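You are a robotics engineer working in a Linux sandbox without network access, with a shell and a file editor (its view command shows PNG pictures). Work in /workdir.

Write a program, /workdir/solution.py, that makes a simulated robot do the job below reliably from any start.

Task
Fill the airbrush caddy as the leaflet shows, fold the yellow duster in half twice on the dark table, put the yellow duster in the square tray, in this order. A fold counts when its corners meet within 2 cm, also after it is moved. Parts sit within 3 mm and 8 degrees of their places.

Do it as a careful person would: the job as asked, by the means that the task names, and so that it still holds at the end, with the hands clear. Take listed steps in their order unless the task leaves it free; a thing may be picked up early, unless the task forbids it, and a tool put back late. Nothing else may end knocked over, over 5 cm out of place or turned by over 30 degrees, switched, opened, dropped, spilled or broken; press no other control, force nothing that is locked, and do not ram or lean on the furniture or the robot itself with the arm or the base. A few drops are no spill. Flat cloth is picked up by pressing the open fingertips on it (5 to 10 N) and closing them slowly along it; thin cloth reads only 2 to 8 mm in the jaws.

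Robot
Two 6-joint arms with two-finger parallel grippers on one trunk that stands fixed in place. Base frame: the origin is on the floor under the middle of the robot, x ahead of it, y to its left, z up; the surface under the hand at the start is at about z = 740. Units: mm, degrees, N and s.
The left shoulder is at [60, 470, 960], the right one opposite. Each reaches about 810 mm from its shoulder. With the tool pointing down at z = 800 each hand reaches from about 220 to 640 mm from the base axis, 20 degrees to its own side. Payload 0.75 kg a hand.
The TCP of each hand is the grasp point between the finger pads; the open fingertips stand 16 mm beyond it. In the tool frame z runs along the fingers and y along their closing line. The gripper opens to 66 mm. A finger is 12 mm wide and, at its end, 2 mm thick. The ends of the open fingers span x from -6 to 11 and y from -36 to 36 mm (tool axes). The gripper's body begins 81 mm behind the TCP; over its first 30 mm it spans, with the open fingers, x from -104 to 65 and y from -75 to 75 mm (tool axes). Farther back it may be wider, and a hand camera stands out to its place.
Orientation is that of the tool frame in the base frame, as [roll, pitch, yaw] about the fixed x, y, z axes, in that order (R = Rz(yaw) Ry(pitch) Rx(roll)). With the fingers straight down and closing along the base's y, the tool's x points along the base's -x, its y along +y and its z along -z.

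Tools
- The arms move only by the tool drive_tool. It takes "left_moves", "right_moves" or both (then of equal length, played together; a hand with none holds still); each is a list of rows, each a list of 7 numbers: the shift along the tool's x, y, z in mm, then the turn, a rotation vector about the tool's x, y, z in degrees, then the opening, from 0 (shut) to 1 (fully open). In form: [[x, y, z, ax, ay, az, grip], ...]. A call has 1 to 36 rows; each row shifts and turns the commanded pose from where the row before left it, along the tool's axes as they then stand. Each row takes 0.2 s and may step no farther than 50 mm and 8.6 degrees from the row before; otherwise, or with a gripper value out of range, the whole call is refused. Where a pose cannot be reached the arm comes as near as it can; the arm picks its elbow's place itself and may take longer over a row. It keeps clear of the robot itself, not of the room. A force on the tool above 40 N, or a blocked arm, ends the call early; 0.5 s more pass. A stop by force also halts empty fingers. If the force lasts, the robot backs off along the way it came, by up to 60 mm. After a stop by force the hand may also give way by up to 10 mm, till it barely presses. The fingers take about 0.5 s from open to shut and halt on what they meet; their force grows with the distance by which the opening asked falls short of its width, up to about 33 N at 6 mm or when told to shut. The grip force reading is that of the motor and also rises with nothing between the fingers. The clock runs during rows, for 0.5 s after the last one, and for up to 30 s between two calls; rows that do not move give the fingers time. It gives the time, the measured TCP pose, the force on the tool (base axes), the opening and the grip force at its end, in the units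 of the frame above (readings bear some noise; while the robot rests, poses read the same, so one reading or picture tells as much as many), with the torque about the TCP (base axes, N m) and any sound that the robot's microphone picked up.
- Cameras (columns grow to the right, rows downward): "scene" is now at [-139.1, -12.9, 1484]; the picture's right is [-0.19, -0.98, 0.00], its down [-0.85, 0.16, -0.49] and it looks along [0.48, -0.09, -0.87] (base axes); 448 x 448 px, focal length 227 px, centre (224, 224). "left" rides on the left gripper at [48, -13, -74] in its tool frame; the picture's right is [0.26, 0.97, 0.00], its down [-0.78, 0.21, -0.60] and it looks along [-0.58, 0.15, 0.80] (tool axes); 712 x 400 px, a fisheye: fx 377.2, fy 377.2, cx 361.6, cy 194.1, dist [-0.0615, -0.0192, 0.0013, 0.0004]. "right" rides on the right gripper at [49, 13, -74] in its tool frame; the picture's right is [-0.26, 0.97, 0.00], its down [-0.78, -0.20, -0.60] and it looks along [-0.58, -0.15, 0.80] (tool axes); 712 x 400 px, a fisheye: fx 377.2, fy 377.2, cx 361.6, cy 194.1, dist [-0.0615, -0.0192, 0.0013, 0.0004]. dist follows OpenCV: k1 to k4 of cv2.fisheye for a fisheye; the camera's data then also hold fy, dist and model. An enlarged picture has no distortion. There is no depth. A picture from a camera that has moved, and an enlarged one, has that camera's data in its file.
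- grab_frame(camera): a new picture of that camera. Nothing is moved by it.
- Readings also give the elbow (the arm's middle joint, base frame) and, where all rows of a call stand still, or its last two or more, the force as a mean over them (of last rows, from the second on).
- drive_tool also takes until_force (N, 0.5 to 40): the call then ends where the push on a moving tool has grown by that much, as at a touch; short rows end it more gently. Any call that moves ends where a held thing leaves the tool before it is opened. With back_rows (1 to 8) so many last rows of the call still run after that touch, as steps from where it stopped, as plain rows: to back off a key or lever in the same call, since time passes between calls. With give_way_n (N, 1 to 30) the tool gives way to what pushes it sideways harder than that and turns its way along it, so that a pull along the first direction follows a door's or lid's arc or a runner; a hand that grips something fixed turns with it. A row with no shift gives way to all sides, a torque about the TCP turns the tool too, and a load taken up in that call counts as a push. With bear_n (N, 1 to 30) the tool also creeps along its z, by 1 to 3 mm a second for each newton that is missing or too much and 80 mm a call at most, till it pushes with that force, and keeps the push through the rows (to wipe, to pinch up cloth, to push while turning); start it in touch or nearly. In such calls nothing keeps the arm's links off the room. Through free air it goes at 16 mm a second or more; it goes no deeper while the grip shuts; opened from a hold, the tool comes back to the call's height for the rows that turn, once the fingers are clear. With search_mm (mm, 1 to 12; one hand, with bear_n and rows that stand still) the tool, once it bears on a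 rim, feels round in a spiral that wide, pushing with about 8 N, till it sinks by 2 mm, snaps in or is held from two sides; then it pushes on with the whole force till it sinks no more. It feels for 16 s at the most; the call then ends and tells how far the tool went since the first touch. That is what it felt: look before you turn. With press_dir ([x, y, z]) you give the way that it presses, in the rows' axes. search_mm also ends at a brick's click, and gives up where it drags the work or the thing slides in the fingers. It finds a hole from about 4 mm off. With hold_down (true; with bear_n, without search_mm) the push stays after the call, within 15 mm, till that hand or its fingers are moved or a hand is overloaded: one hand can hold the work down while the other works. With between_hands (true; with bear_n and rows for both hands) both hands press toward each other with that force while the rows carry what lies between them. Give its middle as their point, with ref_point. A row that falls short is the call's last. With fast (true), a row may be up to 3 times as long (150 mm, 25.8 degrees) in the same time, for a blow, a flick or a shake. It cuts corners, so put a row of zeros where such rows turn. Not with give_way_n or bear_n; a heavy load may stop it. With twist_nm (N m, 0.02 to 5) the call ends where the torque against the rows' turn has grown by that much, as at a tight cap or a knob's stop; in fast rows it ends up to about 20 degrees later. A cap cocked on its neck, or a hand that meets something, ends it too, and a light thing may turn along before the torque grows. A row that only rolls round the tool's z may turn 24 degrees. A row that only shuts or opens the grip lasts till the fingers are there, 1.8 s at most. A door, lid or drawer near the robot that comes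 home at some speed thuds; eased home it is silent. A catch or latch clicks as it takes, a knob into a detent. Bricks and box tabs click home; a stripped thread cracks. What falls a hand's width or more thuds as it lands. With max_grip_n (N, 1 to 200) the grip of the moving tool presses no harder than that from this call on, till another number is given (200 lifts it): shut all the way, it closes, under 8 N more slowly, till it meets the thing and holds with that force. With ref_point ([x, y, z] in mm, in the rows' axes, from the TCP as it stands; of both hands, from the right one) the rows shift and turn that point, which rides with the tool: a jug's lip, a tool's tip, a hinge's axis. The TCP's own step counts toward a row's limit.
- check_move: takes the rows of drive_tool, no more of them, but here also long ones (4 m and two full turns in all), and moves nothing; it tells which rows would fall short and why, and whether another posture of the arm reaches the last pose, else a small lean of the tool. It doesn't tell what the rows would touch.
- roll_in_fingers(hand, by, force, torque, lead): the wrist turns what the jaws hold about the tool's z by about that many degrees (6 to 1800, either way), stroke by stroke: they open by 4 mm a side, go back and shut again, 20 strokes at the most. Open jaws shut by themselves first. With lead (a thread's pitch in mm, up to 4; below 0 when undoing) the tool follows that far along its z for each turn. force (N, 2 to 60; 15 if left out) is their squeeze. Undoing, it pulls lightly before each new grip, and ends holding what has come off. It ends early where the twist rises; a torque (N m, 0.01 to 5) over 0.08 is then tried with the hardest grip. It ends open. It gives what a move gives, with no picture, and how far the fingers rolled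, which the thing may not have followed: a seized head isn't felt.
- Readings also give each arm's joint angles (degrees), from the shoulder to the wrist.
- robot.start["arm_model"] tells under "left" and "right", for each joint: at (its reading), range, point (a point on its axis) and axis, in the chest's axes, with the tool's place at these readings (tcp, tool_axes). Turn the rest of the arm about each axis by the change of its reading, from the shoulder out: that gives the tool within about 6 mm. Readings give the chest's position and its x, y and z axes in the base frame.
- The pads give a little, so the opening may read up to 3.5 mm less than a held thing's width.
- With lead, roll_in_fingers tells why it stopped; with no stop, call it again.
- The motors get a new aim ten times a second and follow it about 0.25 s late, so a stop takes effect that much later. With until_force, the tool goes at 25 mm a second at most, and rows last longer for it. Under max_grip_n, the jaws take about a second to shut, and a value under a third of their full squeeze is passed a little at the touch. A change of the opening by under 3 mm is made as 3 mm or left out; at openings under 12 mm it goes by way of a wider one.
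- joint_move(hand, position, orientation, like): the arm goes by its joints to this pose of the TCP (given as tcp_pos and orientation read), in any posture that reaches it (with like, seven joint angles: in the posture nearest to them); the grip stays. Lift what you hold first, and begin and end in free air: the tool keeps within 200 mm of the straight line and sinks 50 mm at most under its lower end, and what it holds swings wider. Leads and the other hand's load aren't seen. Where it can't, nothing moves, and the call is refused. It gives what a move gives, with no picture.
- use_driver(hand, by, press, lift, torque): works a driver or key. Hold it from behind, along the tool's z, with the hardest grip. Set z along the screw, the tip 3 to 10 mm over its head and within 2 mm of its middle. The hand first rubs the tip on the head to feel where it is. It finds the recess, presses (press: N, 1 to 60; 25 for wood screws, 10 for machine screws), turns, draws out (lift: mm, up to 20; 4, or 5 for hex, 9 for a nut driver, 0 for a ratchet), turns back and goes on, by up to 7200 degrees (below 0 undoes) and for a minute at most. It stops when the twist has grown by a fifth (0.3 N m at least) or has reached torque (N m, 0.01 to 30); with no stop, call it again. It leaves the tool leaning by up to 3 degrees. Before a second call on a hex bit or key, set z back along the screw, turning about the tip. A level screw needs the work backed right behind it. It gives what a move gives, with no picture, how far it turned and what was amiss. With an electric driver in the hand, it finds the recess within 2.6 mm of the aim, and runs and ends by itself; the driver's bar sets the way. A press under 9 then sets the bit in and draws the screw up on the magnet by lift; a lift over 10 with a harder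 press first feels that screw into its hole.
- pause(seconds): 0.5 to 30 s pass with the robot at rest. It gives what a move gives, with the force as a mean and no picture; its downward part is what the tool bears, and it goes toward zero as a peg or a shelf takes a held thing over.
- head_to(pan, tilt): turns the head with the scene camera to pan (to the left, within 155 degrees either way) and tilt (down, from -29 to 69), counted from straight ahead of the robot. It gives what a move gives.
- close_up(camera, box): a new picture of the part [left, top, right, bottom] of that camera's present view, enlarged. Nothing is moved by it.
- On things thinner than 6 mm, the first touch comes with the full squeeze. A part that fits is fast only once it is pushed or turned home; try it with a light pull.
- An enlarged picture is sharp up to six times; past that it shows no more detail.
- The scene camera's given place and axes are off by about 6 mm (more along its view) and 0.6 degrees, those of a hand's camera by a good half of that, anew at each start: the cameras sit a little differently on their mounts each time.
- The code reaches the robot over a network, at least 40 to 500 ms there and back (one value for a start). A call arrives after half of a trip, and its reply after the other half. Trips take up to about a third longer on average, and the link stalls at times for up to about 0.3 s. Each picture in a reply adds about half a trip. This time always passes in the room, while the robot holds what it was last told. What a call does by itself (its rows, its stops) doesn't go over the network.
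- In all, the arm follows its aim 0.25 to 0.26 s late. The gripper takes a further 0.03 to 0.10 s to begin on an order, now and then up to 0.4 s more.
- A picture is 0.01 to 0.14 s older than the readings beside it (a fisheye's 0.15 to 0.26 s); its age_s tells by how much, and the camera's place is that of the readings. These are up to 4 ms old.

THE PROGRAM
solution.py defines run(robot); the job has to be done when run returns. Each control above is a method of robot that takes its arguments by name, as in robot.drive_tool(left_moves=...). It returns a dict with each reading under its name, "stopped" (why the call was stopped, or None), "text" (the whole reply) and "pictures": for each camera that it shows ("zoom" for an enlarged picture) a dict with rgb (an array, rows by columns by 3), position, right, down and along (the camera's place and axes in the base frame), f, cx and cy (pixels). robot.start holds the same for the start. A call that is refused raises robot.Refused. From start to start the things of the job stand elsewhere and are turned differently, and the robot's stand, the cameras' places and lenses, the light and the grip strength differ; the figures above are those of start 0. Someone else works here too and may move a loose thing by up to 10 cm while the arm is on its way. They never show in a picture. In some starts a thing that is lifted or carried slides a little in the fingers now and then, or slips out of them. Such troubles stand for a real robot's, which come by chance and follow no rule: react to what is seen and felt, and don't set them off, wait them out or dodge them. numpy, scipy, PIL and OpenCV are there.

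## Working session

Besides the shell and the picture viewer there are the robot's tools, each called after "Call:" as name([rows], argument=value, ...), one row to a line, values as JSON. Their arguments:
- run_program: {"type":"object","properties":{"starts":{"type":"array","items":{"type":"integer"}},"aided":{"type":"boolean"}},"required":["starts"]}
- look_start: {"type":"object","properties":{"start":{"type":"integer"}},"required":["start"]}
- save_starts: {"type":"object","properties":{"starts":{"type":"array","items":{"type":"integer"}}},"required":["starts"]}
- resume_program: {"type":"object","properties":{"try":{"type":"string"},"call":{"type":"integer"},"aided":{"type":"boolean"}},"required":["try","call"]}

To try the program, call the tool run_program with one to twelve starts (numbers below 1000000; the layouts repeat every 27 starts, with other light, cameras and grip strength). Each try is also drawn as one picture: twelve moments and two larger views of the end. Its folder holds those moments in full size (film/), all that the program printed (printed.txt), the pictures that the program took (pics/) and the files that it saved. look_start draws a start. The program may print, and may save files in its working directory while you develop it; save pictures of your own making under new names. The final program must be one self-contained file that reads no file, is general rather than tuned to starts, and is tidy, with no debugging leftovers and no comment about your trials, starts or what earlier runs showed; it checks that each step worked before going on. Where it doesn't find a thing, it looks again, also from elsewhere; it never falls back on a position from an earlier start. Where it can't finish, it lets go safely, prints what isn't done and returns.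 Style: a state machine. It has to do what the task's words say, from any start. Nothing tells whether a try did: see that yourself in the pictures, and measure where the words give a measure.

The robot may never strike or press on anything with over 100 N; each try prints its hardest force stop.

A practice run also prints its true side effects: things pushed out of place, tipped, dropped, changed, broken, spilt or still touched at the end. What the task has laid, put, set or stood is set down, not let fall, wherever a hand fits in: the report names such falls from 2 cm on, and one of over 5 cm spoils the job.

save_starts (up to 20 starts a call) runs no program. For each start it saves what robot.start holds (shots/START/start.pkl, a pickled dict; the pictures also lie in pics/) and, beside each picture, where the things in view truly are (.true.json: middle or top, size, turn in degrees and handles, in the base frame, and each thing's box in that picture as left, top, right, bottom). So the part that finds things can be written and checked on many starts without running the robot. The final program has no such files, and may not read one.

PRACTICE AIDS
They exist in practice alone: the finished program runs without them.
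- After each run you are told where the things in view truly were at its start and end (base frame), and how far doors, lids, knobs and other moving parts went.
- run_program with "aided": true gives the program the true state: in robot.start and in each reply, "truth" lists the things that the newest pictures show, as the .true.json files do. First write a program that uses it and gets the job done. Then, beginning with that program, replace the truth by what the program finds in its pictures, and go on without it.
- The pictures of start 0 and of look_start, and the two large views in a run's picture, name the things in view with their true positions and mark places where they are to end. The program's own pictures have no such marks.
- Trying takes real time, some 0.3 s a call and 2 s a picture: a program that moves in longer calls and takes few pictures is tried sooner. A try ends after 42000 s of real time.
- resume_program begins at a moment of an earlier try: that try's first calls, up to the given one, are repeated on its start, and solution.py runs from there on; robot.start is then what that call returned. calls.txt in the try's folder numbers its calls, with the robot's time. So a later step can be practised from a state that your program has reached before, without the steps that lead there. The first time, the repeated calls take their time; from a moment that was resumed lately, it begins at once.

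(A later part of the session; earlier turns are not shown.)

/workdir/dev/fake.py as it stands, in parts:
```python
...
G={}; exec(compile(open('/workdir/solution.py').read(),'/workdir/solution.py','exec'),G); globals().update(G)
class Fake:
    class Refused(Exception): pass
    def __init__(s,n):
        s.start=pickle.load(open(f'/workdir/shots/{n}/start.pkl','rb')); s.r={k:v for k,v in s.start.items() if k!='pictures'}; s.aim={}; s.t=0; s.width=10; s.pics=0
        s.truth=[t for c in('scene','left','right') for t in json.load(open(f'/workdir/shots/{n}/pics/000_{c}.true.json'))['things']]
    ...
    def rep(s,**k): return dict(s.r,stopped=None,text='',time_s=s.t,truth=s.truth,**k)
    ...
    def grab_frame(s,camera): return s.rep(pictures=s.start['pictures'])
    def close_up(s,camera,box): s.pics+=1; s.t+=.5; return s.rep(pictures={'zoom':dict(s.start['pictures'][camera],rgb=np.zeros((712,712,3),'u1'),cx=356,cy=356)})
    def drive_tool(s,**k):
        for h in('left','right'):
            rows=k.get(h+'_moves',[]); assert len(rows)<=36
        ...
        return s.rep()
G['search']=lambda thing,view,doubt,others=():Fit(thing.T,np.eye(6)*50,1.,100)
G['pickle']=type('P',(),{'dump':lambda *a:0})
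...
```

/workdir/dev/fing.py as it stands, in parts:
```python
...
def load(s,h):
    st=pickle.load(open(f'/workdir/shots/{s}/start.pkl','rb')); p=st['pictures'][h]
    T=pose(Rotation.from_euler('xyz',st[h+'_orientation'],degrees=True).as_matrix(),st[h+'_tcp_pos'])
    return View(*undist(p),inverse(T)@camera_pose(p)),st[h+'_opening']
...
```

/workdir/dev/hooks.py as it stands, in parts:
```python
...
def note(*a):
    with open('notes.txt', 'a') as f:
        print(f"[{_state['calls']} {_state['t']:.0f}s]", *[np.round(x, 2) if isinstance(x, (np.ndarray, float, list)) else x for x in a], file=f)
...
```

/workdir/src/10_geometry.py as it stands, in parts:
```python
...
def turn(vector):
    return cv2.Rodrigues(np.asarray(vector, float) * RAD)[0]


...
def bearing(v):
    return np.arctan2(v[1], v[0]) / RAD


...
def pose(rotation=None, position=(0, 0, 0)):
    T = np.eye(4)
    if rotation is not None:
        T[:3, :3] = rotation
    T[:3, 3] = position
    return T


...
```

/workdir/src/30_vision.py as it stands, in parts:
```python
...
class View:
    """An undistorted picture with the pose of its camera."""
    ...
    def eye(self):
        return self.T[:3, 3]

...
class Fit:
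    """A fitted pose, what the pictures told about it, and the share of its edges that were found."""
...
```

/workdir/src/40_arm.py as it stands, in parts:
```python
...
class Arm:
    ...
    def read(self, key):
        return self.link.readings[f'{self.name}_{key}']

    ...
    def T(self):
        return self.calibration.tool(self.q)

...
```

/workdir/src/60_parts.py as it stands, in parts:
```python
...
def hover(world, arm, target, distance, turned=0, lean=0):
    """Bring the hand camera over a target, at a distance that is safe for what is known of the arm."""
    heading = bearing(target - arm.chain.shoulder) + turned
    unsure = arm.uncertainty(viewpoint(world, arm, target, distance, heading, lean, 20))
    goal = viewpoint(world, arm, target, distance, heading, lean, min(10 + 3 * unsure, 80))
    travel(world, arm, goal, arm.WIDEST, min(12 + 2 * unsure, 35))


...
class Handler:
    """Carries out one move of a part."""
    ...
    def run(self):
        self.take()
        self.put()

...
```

```bash
cd /workdir; python - <<'E'
p='dev/fake.py'; s=open(p).read()
s=s.replace("    def close_up(s,camera,box): s.pics+=1; s.t+=.5; return","    def close_up(s,camera,box):\n        if camera=='scene': s.k+=1; return s.rep(pictures={'zoom':s.tiles[s.k%6]})\n        s.pics+=1; s.t+=.5; return")
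s=s.replace("    def __init__(s,n):\n","    def __init__(s,run):\n        n=int(run.split('start')[1])%27; s.tiles=pickle.load(open(f'/workdir/dev/cache/{run}.pkl','rb'))[0]; s.k=-1\n")
s=s[:s.index("G['search']=")]+'''real=G['_search']
G['search']=lambda thing,view,doubt,others=():Fit(thing.T,np.eye(6)*50,1.,100)
em=View.edge_match
View.edge_match=lambda s,t,o=():em(s,t,o) if s.hand is None else 1
def ex(world,arm,name): hover(world,arm,world.parts[name].middle,130+world.parts[name].shape.reach); p=world.parts[name]; p.plain=True; p.T=pose(turn(Z*bearing(p.T[:3,0])),(*p.T[:2,3],756.3)) if name=='airbrush' and ex.n else p.T; ex.n+=name=='airbrush'
G['examine']=ex
G['pickle']=type('P',(),{'dump':lambda *a:0}); G['board_tones']=lambda v,w,f=board_tones:f(v,w) if v.hand is None else None; G['balance']=lambda v,r:setattr(v,'balance',r)
init=Handler.__init__
def hi(s,w,m): init(s,w,m); s.arm.link.robot.width=m.width
Handler.__init__=hi
if __name__=='__main__':
    for n in sys.argv[1:]:
        ex.n=0; note('=====',n); f=Fake(n); t=time.time(); G['run'](f); print(n,'sim',round(f.t),'pics',f.pics,'cpu',round(time.time()-t))
'''
open(p,'w').write(s)
E
python dev/fake.py 005_start22 005_start6; grep -E 'PLAN|TROUBLE|====|found' /tmp/fake/notes.txt | cut -c1-210
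```

```text
005_start22 sim 496 pics 75 cpu 42
005_start6 sim 445 pics 69 cpu 47
[0 0s] ===== 005_start22
[9 4s]   found nozzle pot [270.64 318.5  750.68] [ 0.89 -0.45  0.12] 1.2 [0.78 0.82 0.03] rival 1.2
[9 4s]   found cleaner bottle [433.89 366.78 756.59] [0.06 1.   0.05] 1.2 [0.77 0.88 0.01] rival 0.81
[9 4s]   found airbrush [332.43 170.54 756.31] [ 0. -0.  1.] 1.07 [0.76 0.51 0.04] rival 0.84
[9 4s]   found moisture trap [341.82  -4.9  750.7 ] [ 0.06 -1.    0.01] 0.89 [0.75 0.38 0.06] rival 0.57
[18 29s] PLAN airbrush left True 2.05 12.6 [-0.  0. -1.] [516.68 178.97 769.  ] [ 49.05  31.56 104.53   0.06  43.99 -41.62] [ 33.79  51.99  60.93  -0.    67.09 -56.64]
[34 56s] PLAN moisture trap right False 18.84 21.0 [ 0.12  0.5  -0.86] [322.73 200.22 750.  ] [ 53.29  38.53 100.49  44.22  16.73  97.35] [ 61.72  63.1   56.81  82.62  24.44 -96.96]
[64 132s] PLAN moisture trap left True 0.43 21.0 [ 0.09 -0.11 -0.99] [557.69 193.67 759.  ] [ 45.44  20.09 120.21   1.2   31.73  -5.54] [28.97 48.91 63.18  0.23 59.91 -1.56]
[81 165s] PLAN small colour cup left True 0.88 17.0 [-0.01  0.01 -1.  ] [557.99 233.66 759.  ] [35.38 35.53 93.53 -0.02 51.49 -4.6 ] [ 25.6   52.29  58.57  -0.    69.14 -34.83]
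[97 189s] PLAN large colour cup left True 3.46 26.0 [ 0.47 -0.25 -0.85] [558.31 276.66 759.  ] [  52.46   64.46   44.22  -18.63   43.13 -147.4 ] [ 32.72  58.64  52.23 -29.57  83.45 -60.49]
[115 225s] PLAN needle oil bottle left True 1.0 16.9 [ 0.27 -0.05 -0.96] [556.81  76.67 759.  ] [ 31.6   19.11 125.27 -15.93  21.16  35.78] [40.9  61.46 40.42 -8.91 64.51 33.35]
[132 259s] PLAN nozzle pot left True 11.49 19.0 [-0.36  0.33 -0.87] [557.11 116.67 759.  ] [  37.57   30.62  115.88   -2.76   63.07 -164.  ] [ 49.75  52.3   78.4  -77.02  46.3  -64.41]
[149 293s] PLAN brass hose coupler left True 0.14 14.0 [ 0.12 -0.11 -0.99] [557.4  154.67 759.  ] [48.3  48.71 67.44 -1.2  54.83 -1.18] [ 31.55  54.75  53.53   2.87  64.18 -19.95]
[166 325s] PLAN cleaner bottle left True 7.79 30.0 [ 0.02 -0.45 -0.89] [604.07 272.32 759.  ] [   0.78   29.17  115.79   42.64   42.07 -127.8 ] [ 1.29 60.13 61.37 64.15 74.19 62.38]
[183 360s] PLAN green paint bottle left True 1.73 24.0 [-0.34  0.21 -0.91] [602.64  80.33 759.  ] [ 33.96  31.2  103.26   1.01  69.36   3.56] [ 32.03  62.81  38.7   13.21  57.8  146.59]
[200 396s] PLAN blue paint bottle left True 0.81 24.0 [ 0.1  -0.25 -0.96] [602.99 127.33 759.  ] [ 56.79  55.66  54.18   3.44  54.78 -14.92] [32.43 61.45 38.97 -0.62 63.59  2.2 ]
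[217 429s] PLAN yellow paint bottle left True 2.25 24.0 [ 0.08 -0.4  -0.91] [603.34 174.32 759.  ] [ 51.35  62.44  43.12  13.3   53.7  145.28] [ 20.76  60.51  43.29  24.08  69.2  103.06]
[233 459s] PLAN red paint bottle left True 0.09 24.0 [ 0.07 -0.12 -0.99] [603.69 221.32 759.  ] [60.48 33.68 93.91 -0.1  44.68  0.54] [ 23.87  56.18  48.3    2.45  67.86 -17.33]
[250 496s] ===== 005_start6
[259 4s]   found red paint bottle [468.64 469.55 752.97] [-0.05  1.    0.04] 1.1 [0.67 0.78 0.01] rival 0.72
[259 4s]   found airbrush [284.71 372.63 756.23] [-0.04 -0.    1.  ] 0.97 [0.64 0.65 0.16] rival 0.9
[259 4s]   found moisture trap [419.74 479.08 751.82] [ 0.1   0.99 -0.1 ] 0.94 [0.76 0.45 0.08] rival 0.75
[268 29s] PLAN airbrush left True 1.99 12.6 [ 0.04  0.   -1.  ] [514.26 288.05 769.  ] [ 20.89  11.16 145.01  -2.64  22.02  93.2 ] [ 23.39  41.56  81.56  -0.    56.88 -67.  ]
[285 66s] PLAN moisture trap left False 11.11 21.0 [-0.06 -0.7  -0.71] [419.48 188.49 750.  ] [-24.15  41.05 104.79  41.91  66.92  31.75] [  21.81   56.87   64.89   37.78   94.43 -137.91]
[301 102s] PLAN moisture trap left True 0.35 21.0 [-0.21  0.18 -0.96] [555.26 302.77 759.  ] [38.3  45.5  73.4  -0.48 77.1  -1.53] [18.84 60.86 41.1  -0.43 94.03 -1.52]
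[317 131s] PLAN small colour cup left True 0.92 17.0 [ 0.   -0.01 -1.  ] [555.53 342.77 759.  ] [  9.24  18.85 125.59   0.96  35.35  -1.55] [ 14.68  44.02  74.84  -0.    61.14 -45.71]
[333 157s] PLAN large colour cup left True 0.5 26.0 [-0.  0. -1.] [555.82 385.77 759.  ] [ 52.17  30.2  103.1    0.09  47.02   2.11] [ 9.65 42.34 77.45 -0.   60.2  -0.74]
[349 185s] PLAN needle oil bottle left True 0.95 16.9 [ 0.07 -0.27 -0.96] [554.46 185.78 759.  ] [ 53.09  59.49  48.13   7.18  57.52 -30.17] [31.92 44.92 73.14 -7.91 47.28 26.16]
[365 216s] PLAN nozzle pot left True 0.21 19.0 [ 0.02  0.   -1.  ] [554.73 225.78 759.  ] [51.52 49.39 68.2  -0.94 61.77  1.96] [25.94 52.03 58.99 -0.   68.98 65.55]
[381 245s] PLAN brass hose coupler left True 0.06 14.0 [ 0.03  0.   -1.  ] [554.99 263.77 759.  ] [ 42.65  25.9  111.47  -1.77  41.45   3.98] [ 22.79  48.75  65.04  -0.    66.21 -27.6 ]
[397 272s] PLAN cleaner bottle left True 0.02 30.0 [ 0.01  0.   -1.  ] [601.59 381.46 759.  ] [ 22.96  26.07 106.29  -0.35  47.18   3.2 ] [  9.42  50.03  58.84  -0.    71.13 -20.97]
[413 297s] PLAN green paint bottle left True 2.52 24.0 [ 0.55  0.01 -0.84] [600.29 189.47 759.  ] [  47.3    53.23   65.22  -35.74   43.9  -110.46] [16.58 63.06 41.   33.08 74.84 87.63]
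[431 341s] PLAN blue paint bottle left True 0.1 24.0 [ 0.1  -0.1  -0.99] [600.61 236.46 759.  ] [ 42.14  13.29 131.35   0.54  27.44  -8.38] [23.04 53.42 53.73  1.13 64.91 -7.76]
[447 372s] PLAN yellow paint bottle left True 0.04 24.0 [ 0.02  0.02 -1.  ] [600.93 283.46 759.  ] [ 2.48 35.98 91.49 -1.52 51.63  3.41] [ 19.15  56.86  46.65  -0.    76.49 -21.24]
[464 403s] PLAN red paint bottle left True 10.12 24.0 [ 0.05 -0.47 -0.88] [601.25 330.46 759.  ] [ -13.71   34.62  105.74   37.03   50.38 -127.72] [-4.83 60.67 61.58 61.67 78.45 59.28]
```

```bash
cd /workdir && wc -l src/*.py dev/*.py solution.py && ls runs dev dev/drv && cat src/00* 2>/dev/null; cat src/10_geometry.py src/20_shapes.py
```

```text
   114 src/10_geometry.py
   284 src/20_shapes.py
   339 src/30_vision.py
   261 src/35_scene.py
   342 src/40_arm.py
   283 src/50_plan.py
   224 src/60_parts.py
   156 src/80_job.py
    10 dev/an1.py
    13 dev/an2.py
    54 dev/an3.py
    22 dev/an4.py
    21 dev/an5.py
    63 dev/ba.py
    66 dev/base.py
     7 dev/build.py
    22 dev/data.py
    19 dev/e1.py
    12 dev/e2.py
    30 dev/e3.py
    17 dev/e4.py
    42 dev/fake.py
    21 dev/fing.py
    44 dev/fing2.py
    27 dev/fing3.py
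     9 dev/g1.py
    28 dev/g2.py
     5 dev/g3.py
    76 dev/hooks.py
    22 dev/jl.py
    17 dev/jl2.py
     5 dev/jl3.py
    31 dev/kin.py
    20 dev/lib.py
     6 dev/mont.py
    17 dev/mos.py
     9 dev/ov.py
    14 dev/prof.py
    47 dev/prof2.py
    47 dev/prof3.py
    10 dev/sum.py
    10 dev/t1.py
    11 dev/t2.py
    14 dev/t3.py
    14 dev/t4.py
    30 dev/t5.py
    23 dev/t6.py
  2080 solution.py
  5038 total
dev:
a.png
an1.py
an2.py
an3.py
an4.py
an5.py
b.png
ba.pkl
ba.py
base.py
build.py
cache
colours.pkl
data.py
drv
e1.py
e2.py
e3.py
e4.py
fake.py
fing.py
fing2.py
fing3.py
g1.py
g2.py
g3.py
hooks.py
jl.py
jl2.py
jl3.py
kin.py
lib.py
m0.png
m1.png
m2.png
mont.py
mos.py
ov.py
partviews.pkl
prof.py
prof2.py
prof3.py
sum.py
t1.py
t2.py
t3.py
t4.py
t5.py
t6.py

dev/drv:
aided1.py
none.py
steps.py

runs:
003_start0
004_start0
005_start17
005_start22
005_start6
005_start8
006_start12
006_start13
006_start18
007_start25
008_start12
008_start16
008_start18
009_start12
"""Fill the airbrush caddy, fold the duster twice and lay it in the tray.

Units are mm and degrees. A pose is a 4x4 matrix. A twist is a shift and a
rotation vector, in world axes, about the origin of the pose it applies to.
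The world is the robot's base frame as the levelled scene camera sees it.
"""
import itertools
from collections import Counter

import cv2
import numpy as np
from scipy.linalg import block_diag
from scipy.spatial import cKDTree
from scipy.spatial.transform import Rotation

cv2.setNumThreads(1)

X, Y, Z = np.eye(3)
RAD = np.pi / 180


# ---------------------------------------------------------------- geometry

def norm(v):
    return np.linalg.norm(v, axis=-1)


def unit(v):
    v = np.asarray(v, float)
    return v / np.maximum(norm(v), 1e-9)[..., None]


def turn(vector):
    return cv2.Rodrigues(np.asarray(vector, float) * RAD)[0]


def turn_of(matrix):
    return Rotation.from_matrix(matrix).as_rotvec() / RAD


def angle(a, b):
    return np.arccos(np.clip(unit(a) @ unit(b), -1, 1)) / RAD


def bearing(v):
    return np.arctan2(v[1], v[0]) / RAD


def towards(heading):
    return np.array([np.cos(heading * RAD), np.sin(heading * RAD), 0.0])


def wrap(degrees):
    return (degrees + 180) % 360 - 180


def pose(rotation=None, position=(0, 0, 0)):
    T = np.eye(4)
    if rotation is not None:
        T[:3, :3] = rotation
    T[:3, 3] = position
    return T


def inverse(T):
    return pose(T[:3, :3].T, -T[:3, :3].T @ T[:3, 3])


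def carry(T, points):
    return np.asarray(points) @ T[:3, :3].T + T[:3, 3]


def shifted(T, shift):
    T = T.copy()
    T[..., :3, 3] += shift
    return T


def twisted(T, twist):
    T = shifted(T, twist[:3])
    T[..., :3, :3] = turn(twist[3:]) @ T[..., :3, :3]
    return T


def twist_between(A, B):
    return np.r_[B[:3, 3] - A[:3, 3], turn_of(B[:3, :3] @ A[:3, :3].T)]


def lever(arm):
    """The matrix that restates a twist about a point `arm` away."""
    M = np.eye(6)
    M[:3, 3:] = np.cross(np.eye(3), arm).T * RAD
    return M


def swing(a, b):
    """The shortest rotation that takes direction a to direction b."""
    axis = np.cross(a, b)
    if norm(axis) < 1e-6:
        axis = np.cross(a, X if abs(unit(a)[0]) < 0.7 else Y)
    return turn(unit(axis) * angle(a, b))


def spread(shift, tilt, axes=None):
    """Covariance of a twist from standard deviations along the given axes."""
    B = np.diag(np.r_[np.ones(3) * shift, np.ones(3) * tilt])
    if axes is not None:
        B = np.kron(np.eye(2), axes) @ B
    return B @ B.T


def pointing(heading, lean=0.0):
    """Tool axes: fingers down, then leaning towards a heading, camera behind."""
    return turn(Z * heading) @ turn(-Y * lean) @ np.diag([-1.0, 1.0, -1.0])


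# ------------------------------------------------------------------ shapes
# A shape gives its signed distance, the edges and the coloured surface that
# an eye may see, and a sphere (middle, reach) that holds it.

TABLE_Z = 740.0
BOARD_Z = 750.0


def ring_points(radius, height, step, least=8):
    a = np.linspace(0, 2 * np.pi, max(least, int(2 * np.pi * radius / step)), endpoint=False)
    out = np.c_[np.cos(a), np.sin(a), 0 * a]
    return out * radius + Z * height, np.cross(Z, out)


def line_points(a, b, step):
    a, b = np.array(a, float), np.array(b, float)
    count = max(1, int(round(norm(b - a) / step)))
    along = (np.arange(count)[:, None] + 0.5) / count
    return a + along * (b - a), np.tile(unit(b - a), (count, 1))


def joined(pieces):
    return tuple(np.concatenate(column) for column in zip(*pieces))


def box_distance(points, low, high):
    out = np.maximum(np.array(low) - points, points - np.array(high))
    return norm(np.maximum(out, 0)) + np.minimum(out.max(-1), 0)


class Round:
    """A body of revolution about z. Each profile row holds a radius, a height
    and the material from there to the next row."""

    def __init__(self, profile, faint=()):
        self.r = np.array([row[0] for row in profile], float)
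        self.z = np.array([row[1] for row in profile], float)
        self.materials = [row[2] for row in profile[:-1]]
        self.rims = [i for i in range(len(profile)) if self.r[i] > 0 and i not in faint]
        self.radius, self.height = self.r.max(), self.z.max()
        self.middle = Z * (self.z.min() + self.height) / 2
        self.reach = np.hypot(self.radius, np.ptp(self.z) / 2)

    def distance(self, points):
        z = points[..., 2]
        side = np.hypot(points[..., 0], points[..., 1]) - np.interp(z, self.z[1:-1], self.r[1:-1])
        end = np.maximum(self.z[0] - z, z - self.height)
        return np.hypot(np.maximum(side, 0), np.maximum(end, 0)) + np.minimum(np.maximum(side, end), 0)

    def edges(self, eye, step):
        pieces = [ring_points(self.r[i], self.z[i], step) for i in self.rims]
        for r0, z0, r1, z1 in zip(self.r, self.z, self.r[1:], self.z[1:]):
            if z1 - z0 < 2.5:
                continue
            cosine = (r0 + (eye[2] - z0) * (r1 - r0) / (z1 - z0)) / max(np.hypot(*eye[:2]), 1e-6)
            if abs(cosine) < 1:
                for side in (1, -1):
                    out = towards(bearing(eye) + side * np.arccos(cosine) / RAD)
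                    pieces.append(line_points(out * r0 + Z * z0, out * r1 + Z * z1, step))
        return joined(pieces)

    def surface(self, step, eye=None):
        points, materials = [], []
        for r0, z0, r1, z1, material in zip(self.r, self.z, self.r[1:], self.z[1:], self.materials):
            for r, _, z in line_points((r0, 0, z0), (r1, 0, z1), step)[0]:
                ring = ring_points(r, z, step, least=3)[0]
                if eye is not None:
                    normal = unit(unit(ring * (1, 1, 0)) * (z1 - z0) - Z * (r1 - r0))
                    ring = ring[(normal * unit(eye - ring)).sum(1) > 0.35]
                points.append(ring)
                materials += [material] * len(ring)
        return np.concatenate(points), np.array(materials)


class Compound:
    """Several shapes, each at its own pose."""

    def __init__(self, members, middle, reach):
        self.members = [(shape, T, inverse(T)) for shape, T in members]
        self.middle, self.reach = np.array(middle, float), reach

    def distance(self, points):
        return np.min([shape.distance(carry(back, points)) for shape, _, back in self.members], 0)

    def edges(self, eye, step):
        pieces = []
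        for shape, T, back in self.members:
            points, tangents = shape.edges(carry(back, eye), step)
            pieces.append((carry(T, points), tangents @ T[:3, :3].T))
        return joined(pieces)

    def surface(self, step, eye=None):
        pieces = []
        for shape, T, back in self.members:
            points, materials = shape.surface(step, None if eye is None else carry(back, eye))
            pieces.append((carry(T, points), materials))
        return joined(pieces)


class Block:
    """A box whose edges are those of its top."""

    def __init__(self, low, high):
        self.low, self.high = np.array(low, float), np.array(high, float)
        self.middle, self.reach = (self.low + self.high) / 2, norm(self.high - self.low) / 2

    def distance(self, points):
        return box_distance(points, self.low, self.high)

    def edges(self, eye, step):
        (x0, y0, _), (x1, y1, z) = self.low, self.high
        corners = [(x0, y0, z), (x1, y0, z), (x1, y1, z), (x0, y1, z), (x0, y0, z)]
        return joined([line_points(a, b, 2 * step) for a, b in zip(corners, corners[1:])])


def standing(radius, foot, *rows, faint=()):
    """A round part with a chamfered foot, given from the chamfer upwards."""
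    return Round([(0, 0, foot), (radius - 1.1, 0, foot), (radius, 1.1, foot), *rows, (0, rows[-1][1], None)],
                 faint=(1, *(3 + i for i in faint)))


def bottle(colour, radius=12, shoulder=41):
    return standing(radius, colour, (radius, 7, colour + ' label'), (radius, 28, colour), (radius, shoulder, colour),
                    (8.2, shoulder + 3, colour), (8.2, shoulder + 13, colour), (4, shoulder + 15, colour),
                    (3, shoulder + 21, colour), faint=(0, 1))


def cup(radius, height):
    return standing(radius, 'mirror', (radius, height - 4.5, 'steel'), (3, height - 2.5, 'mirror'),
                    (2, height, 'steel'))


# The airbrush lies along its x axis, nose first; its air valve points along y.
BARREL = Round([(0, -75, 'red'), (3, -75, 'red'), (6.3, -35, 'red'), (6.3, -5, 'chrome'),
                (6, 45, 'chrome'), (2, 75, 'chrome'), (0, 75, None)], faint=(2, 4))
VALVE = Round([(0, 3, 'chrome'), (5.5, 3, 'chrome'), (5.5, 24, 'chrome'), (4.4, 24, 'chrome'),
               (4.4, 32, 'chrome'), (0, 32, None)], faint=(1, 3))
TRIGGER = Round([(0, -16, 'chrome'), (4, -16, 'chrome'), (4, -14, 'chrome'), (1.3, -14, 'chrome'),
                 (1.3, -5, 'chrome'), (0, -5, None)], faint=(3, 4))
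BARREL_AXIS, VALVE_AXIS = pose(turn(Y * 90)), pose(turn(-X * 90), X * 18)
AIRBRUSH = Compound([(BARREL, BARREL_AXIS), (VALVE, VALVE_AXIS), (TRIGGER, VALVE_AXIS)], (0, 0, 0), 76)
AIRBRUSH.radius = BARREL.radius

# The round parts in the leaflet's order: shape, ring colour, and the place and
# radius of the hole on the caddy (x away from its front, y to the left).
KIT = {
    'moisture trap': (standing(10.5, 'teal', (10.5, 26, 'black'), (10.5, 38, 'black'), (5, 38, 'black'),
                               (5, 45, 'black'), faint=(2,)),
                      'black', (4, 15.2), 10.9),
    'small colour cup': (cup(8.5, 27), 'steel', (4, 55.2), 8.95),
    'large colour cup': (cup(13, 30), 'steel', (4, 98.2), 13.45),
    'needle oil bottle': (standing(8.45, 'purple', (8.45, 4, 'purple label'), (8.45, 16, 'purple'),
                                   (8.45, 23, 'purple'), (8.2, 33.5, 'purple'), (4, 36, 'purple'),
                                   (3, 42, 'purple'), faint=(0, 1, 2)),
                          'purple', (4, -101.8), 8.9),
    'nozzle pot': (standing(9.5, 'orange', (9.5, 18, 'orange'), (9.5, 27, 'orange'), (8.6, 28, 'orange'),
                            faint=(0, 2)),
                   'orange', (4, -61.8), 9.9),
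    'brass hose coupler': (standing(7, 'brass', (7, 16, 'brass'), (7, 29, 'brass'), (6.5, 30, 'brass'),
                                    (2.8, 30, 'bore'), faint=(1,)),
                           'brass', (4, -23.8), 7.45),
    'cleaner bottle': (bottle('white', 15, 47), 'white', (49.8, 94.2), 15.55),
    'green paint bottle': (bottle('green'), 'green', (49.8, -97.8), 12.3),
    'blue paint bottle': (bottle('blue'), 'blue', (49.8, -50.8), 12.3),
    'yellow paint bottle': (bottle('yellow'), 'yellow', (49.8, -3.8), 12.3),
    'red paint bottle': (bottle('red'), 'red', (49.8, 43.2), 12.3),
}


def shape_of(name):
    return KIT[name][0] if name in KIT else AIRBRUSH


def key_colour(name):
    return KIT[name][1] if name in KIT else 'red'


class Caddy:
    """The caddy, with its origin under its middle at the height of the board."""
    TOP, SHELF, FLOOR, RING_WIDTH = 21.0, 13.0, 9.0, 3.5
    GROOVE = pose(turn(Z * 90), (-36.9, 0.2, FLOOR + BARREL.radius))
    SHELF_EDGE = [(-16.2, 120), (-72.2, 120), (-72.2, 25.9), (-44.3, 25.9), (-44.3, 76.7), (-29.5, 76.7),
                  (-29.5, -76.7), (-44.3, -76.7), (-44.3, 10.7), (-72.2, 10.7), (-72.2, -120), (-16.2, -120)]
    middle, reach = Z * 10, 141

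    def __init__(self):
        self.rack = Block((-16.2, -120, 0), (73.8, 120, self.TOP))
        self.shelf = Block((-72.2, -120, 0), (-16.2, 120, self.SHELF))

    def distance(self, points):
        return np.minimum(self.rack.distance(points), self.shelf.distance(points))

    def edges(self, eye, step):
        pieces = [self.rack.edges(eye, step)]
        for a, b in zip(self.SHELF_EDGE, self.SHELF_EDGE[1:]):
            pieces.append(line_points((*a, self.SHELF), (*b, self.SHELF), 2 * step))
        for _, _, (x, y), radius in KIT.values():
            for r in (radius, radius + self.RING_WIDTH):
                points, tangents = ring_points(r, self.TOP, step)
                pieces.append((points + (x, y, 0), tangents))
        return joined(pieces)


CADDY = Caddy()
BOARD = Block((-170, -150, -10), (170, 150, 0))
BOARD_FROM_CADDY = pose(position=(-91, 0, 0))


class Fingers:
    """Both fingers at one opening, in the tool frame."""
    TIP = 16.0
    DEPTHS = np.array([0, 58, 64, 76, 85, 97.0])
    BACK = np.array([-1, -21.5, -27, -31, -22, -22.0])
    FRONT = np.array([8.5, 20.7, 29, 32, 22, 22.0])
    middle, reach = -Z * 33, 85

    def __init__(self, opening):
        self.half = opening / 2 + 0.5

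    def section(self, depth):
        """Spans in x and in |y| at a depth behind the fingertips."""
        return (np.interp(depth, self.DEPTHS, self.BACK), np.interp(depth, self.DEPTHS, self.FRONT),
                self.half + 0.09 * depth, self.half + np.minimum(2.9 + 0.41 * depth, 27))

    def distance(self, points):
        x, y, depth = points[..., 0], abs(points[..., 1]), self.TIP - points[..., 2]
        back, front, inner, outer = self.section(np.clip(depth, 0, None))
        return np.max([back - x, x - front, inner - y, y - outer, -depth], 0)

    def points(self):
        out = []
        for depth in (0, 5, 10, 16, 23, 30, 38, 46, 55, 64, 76, 88):
            back, front, inner, outer = self.section(depth)
            for x in np.linspace(back, front, 2 + depth // 20):
                out += [(x, side * y, self.TIP - depth) for side in (1, -1) for y in (inner, outer)]
        return np.array(out)


class Fingertips:
    """The outline of the fingers' ends as the hand camera sees it."""
    middle, reach = Z * Fingers.TIP, 0

    def __init__(self, opening):
        self.fingers = Fingers(opening)

    def edges(self, eye, step):
        (back, front, inner, outer), far = self.fingers.section(0), self.fingers.section(32)
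        tip = Fingers.TIP
        return joined([line_points(np.multiply(a, (1, side, 1)), np.multiply(b, (1, side, 1)), 1) for side in (1, -1)
                       for a, b in (((back, inner, tip), (far[0], far[2], tip - 32)),
                                    ((front, outer, tip), (far[1], far[3], tip - 32)),
                                    ((back + 0.5, inner, tip), (front - 0.5, inner, tip)))])


def hand_points(side):
    """Points on the rail, the hand camera, the mount opposite it and the wrist."""
    rail = [(x, y, -81) for x in (-22, -7, 7, 22) for y in np.linspace(-76, 76, 11)]
    plate = [(x, y, -107) for x in (-36, 36) for y in np.linspace(-76, 76, 11)]
    camera = [(x, y - 15 * side, z) for x, z in ((42, -83), (48, -74), (57, -70), (63, -78), (68, -87))
              for y in (-10, 0, 10)]
    mount = [(x, y, z) for x, z in ((-37, -86), (-60, -112), (-74, -106), (-87, -100), (-100, -94), (-114, -118))
             for y in (-21, -7, 7, 21)]
    wrist = [(x, y, z) for x in (-30, 30) for y in (-30, 0, 30) for z in (-135, -170, -205)]
    return np.array(rail + plate + camera + mount + wrist, float)


class Thing:
    """A shape at a pose, with the covariance of that pose."""

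    def __init__(self, name, shape, T, doubt=spread(1.5, 2)):
        self.name, self.shape, self.T, self.doubt = name, shape, T, doubt
        self.plain = True       # whether it is beyond doubt which way up it is

    def at(self, T):
        return Thing(self.name, self.shape, T, self.doubt)

    @property
    def middle(self):
        return carry(self.T, self.shape.middle)

    def distance(self, points):
        return self.shape.distance(carry(inverse(self.T), points))
```

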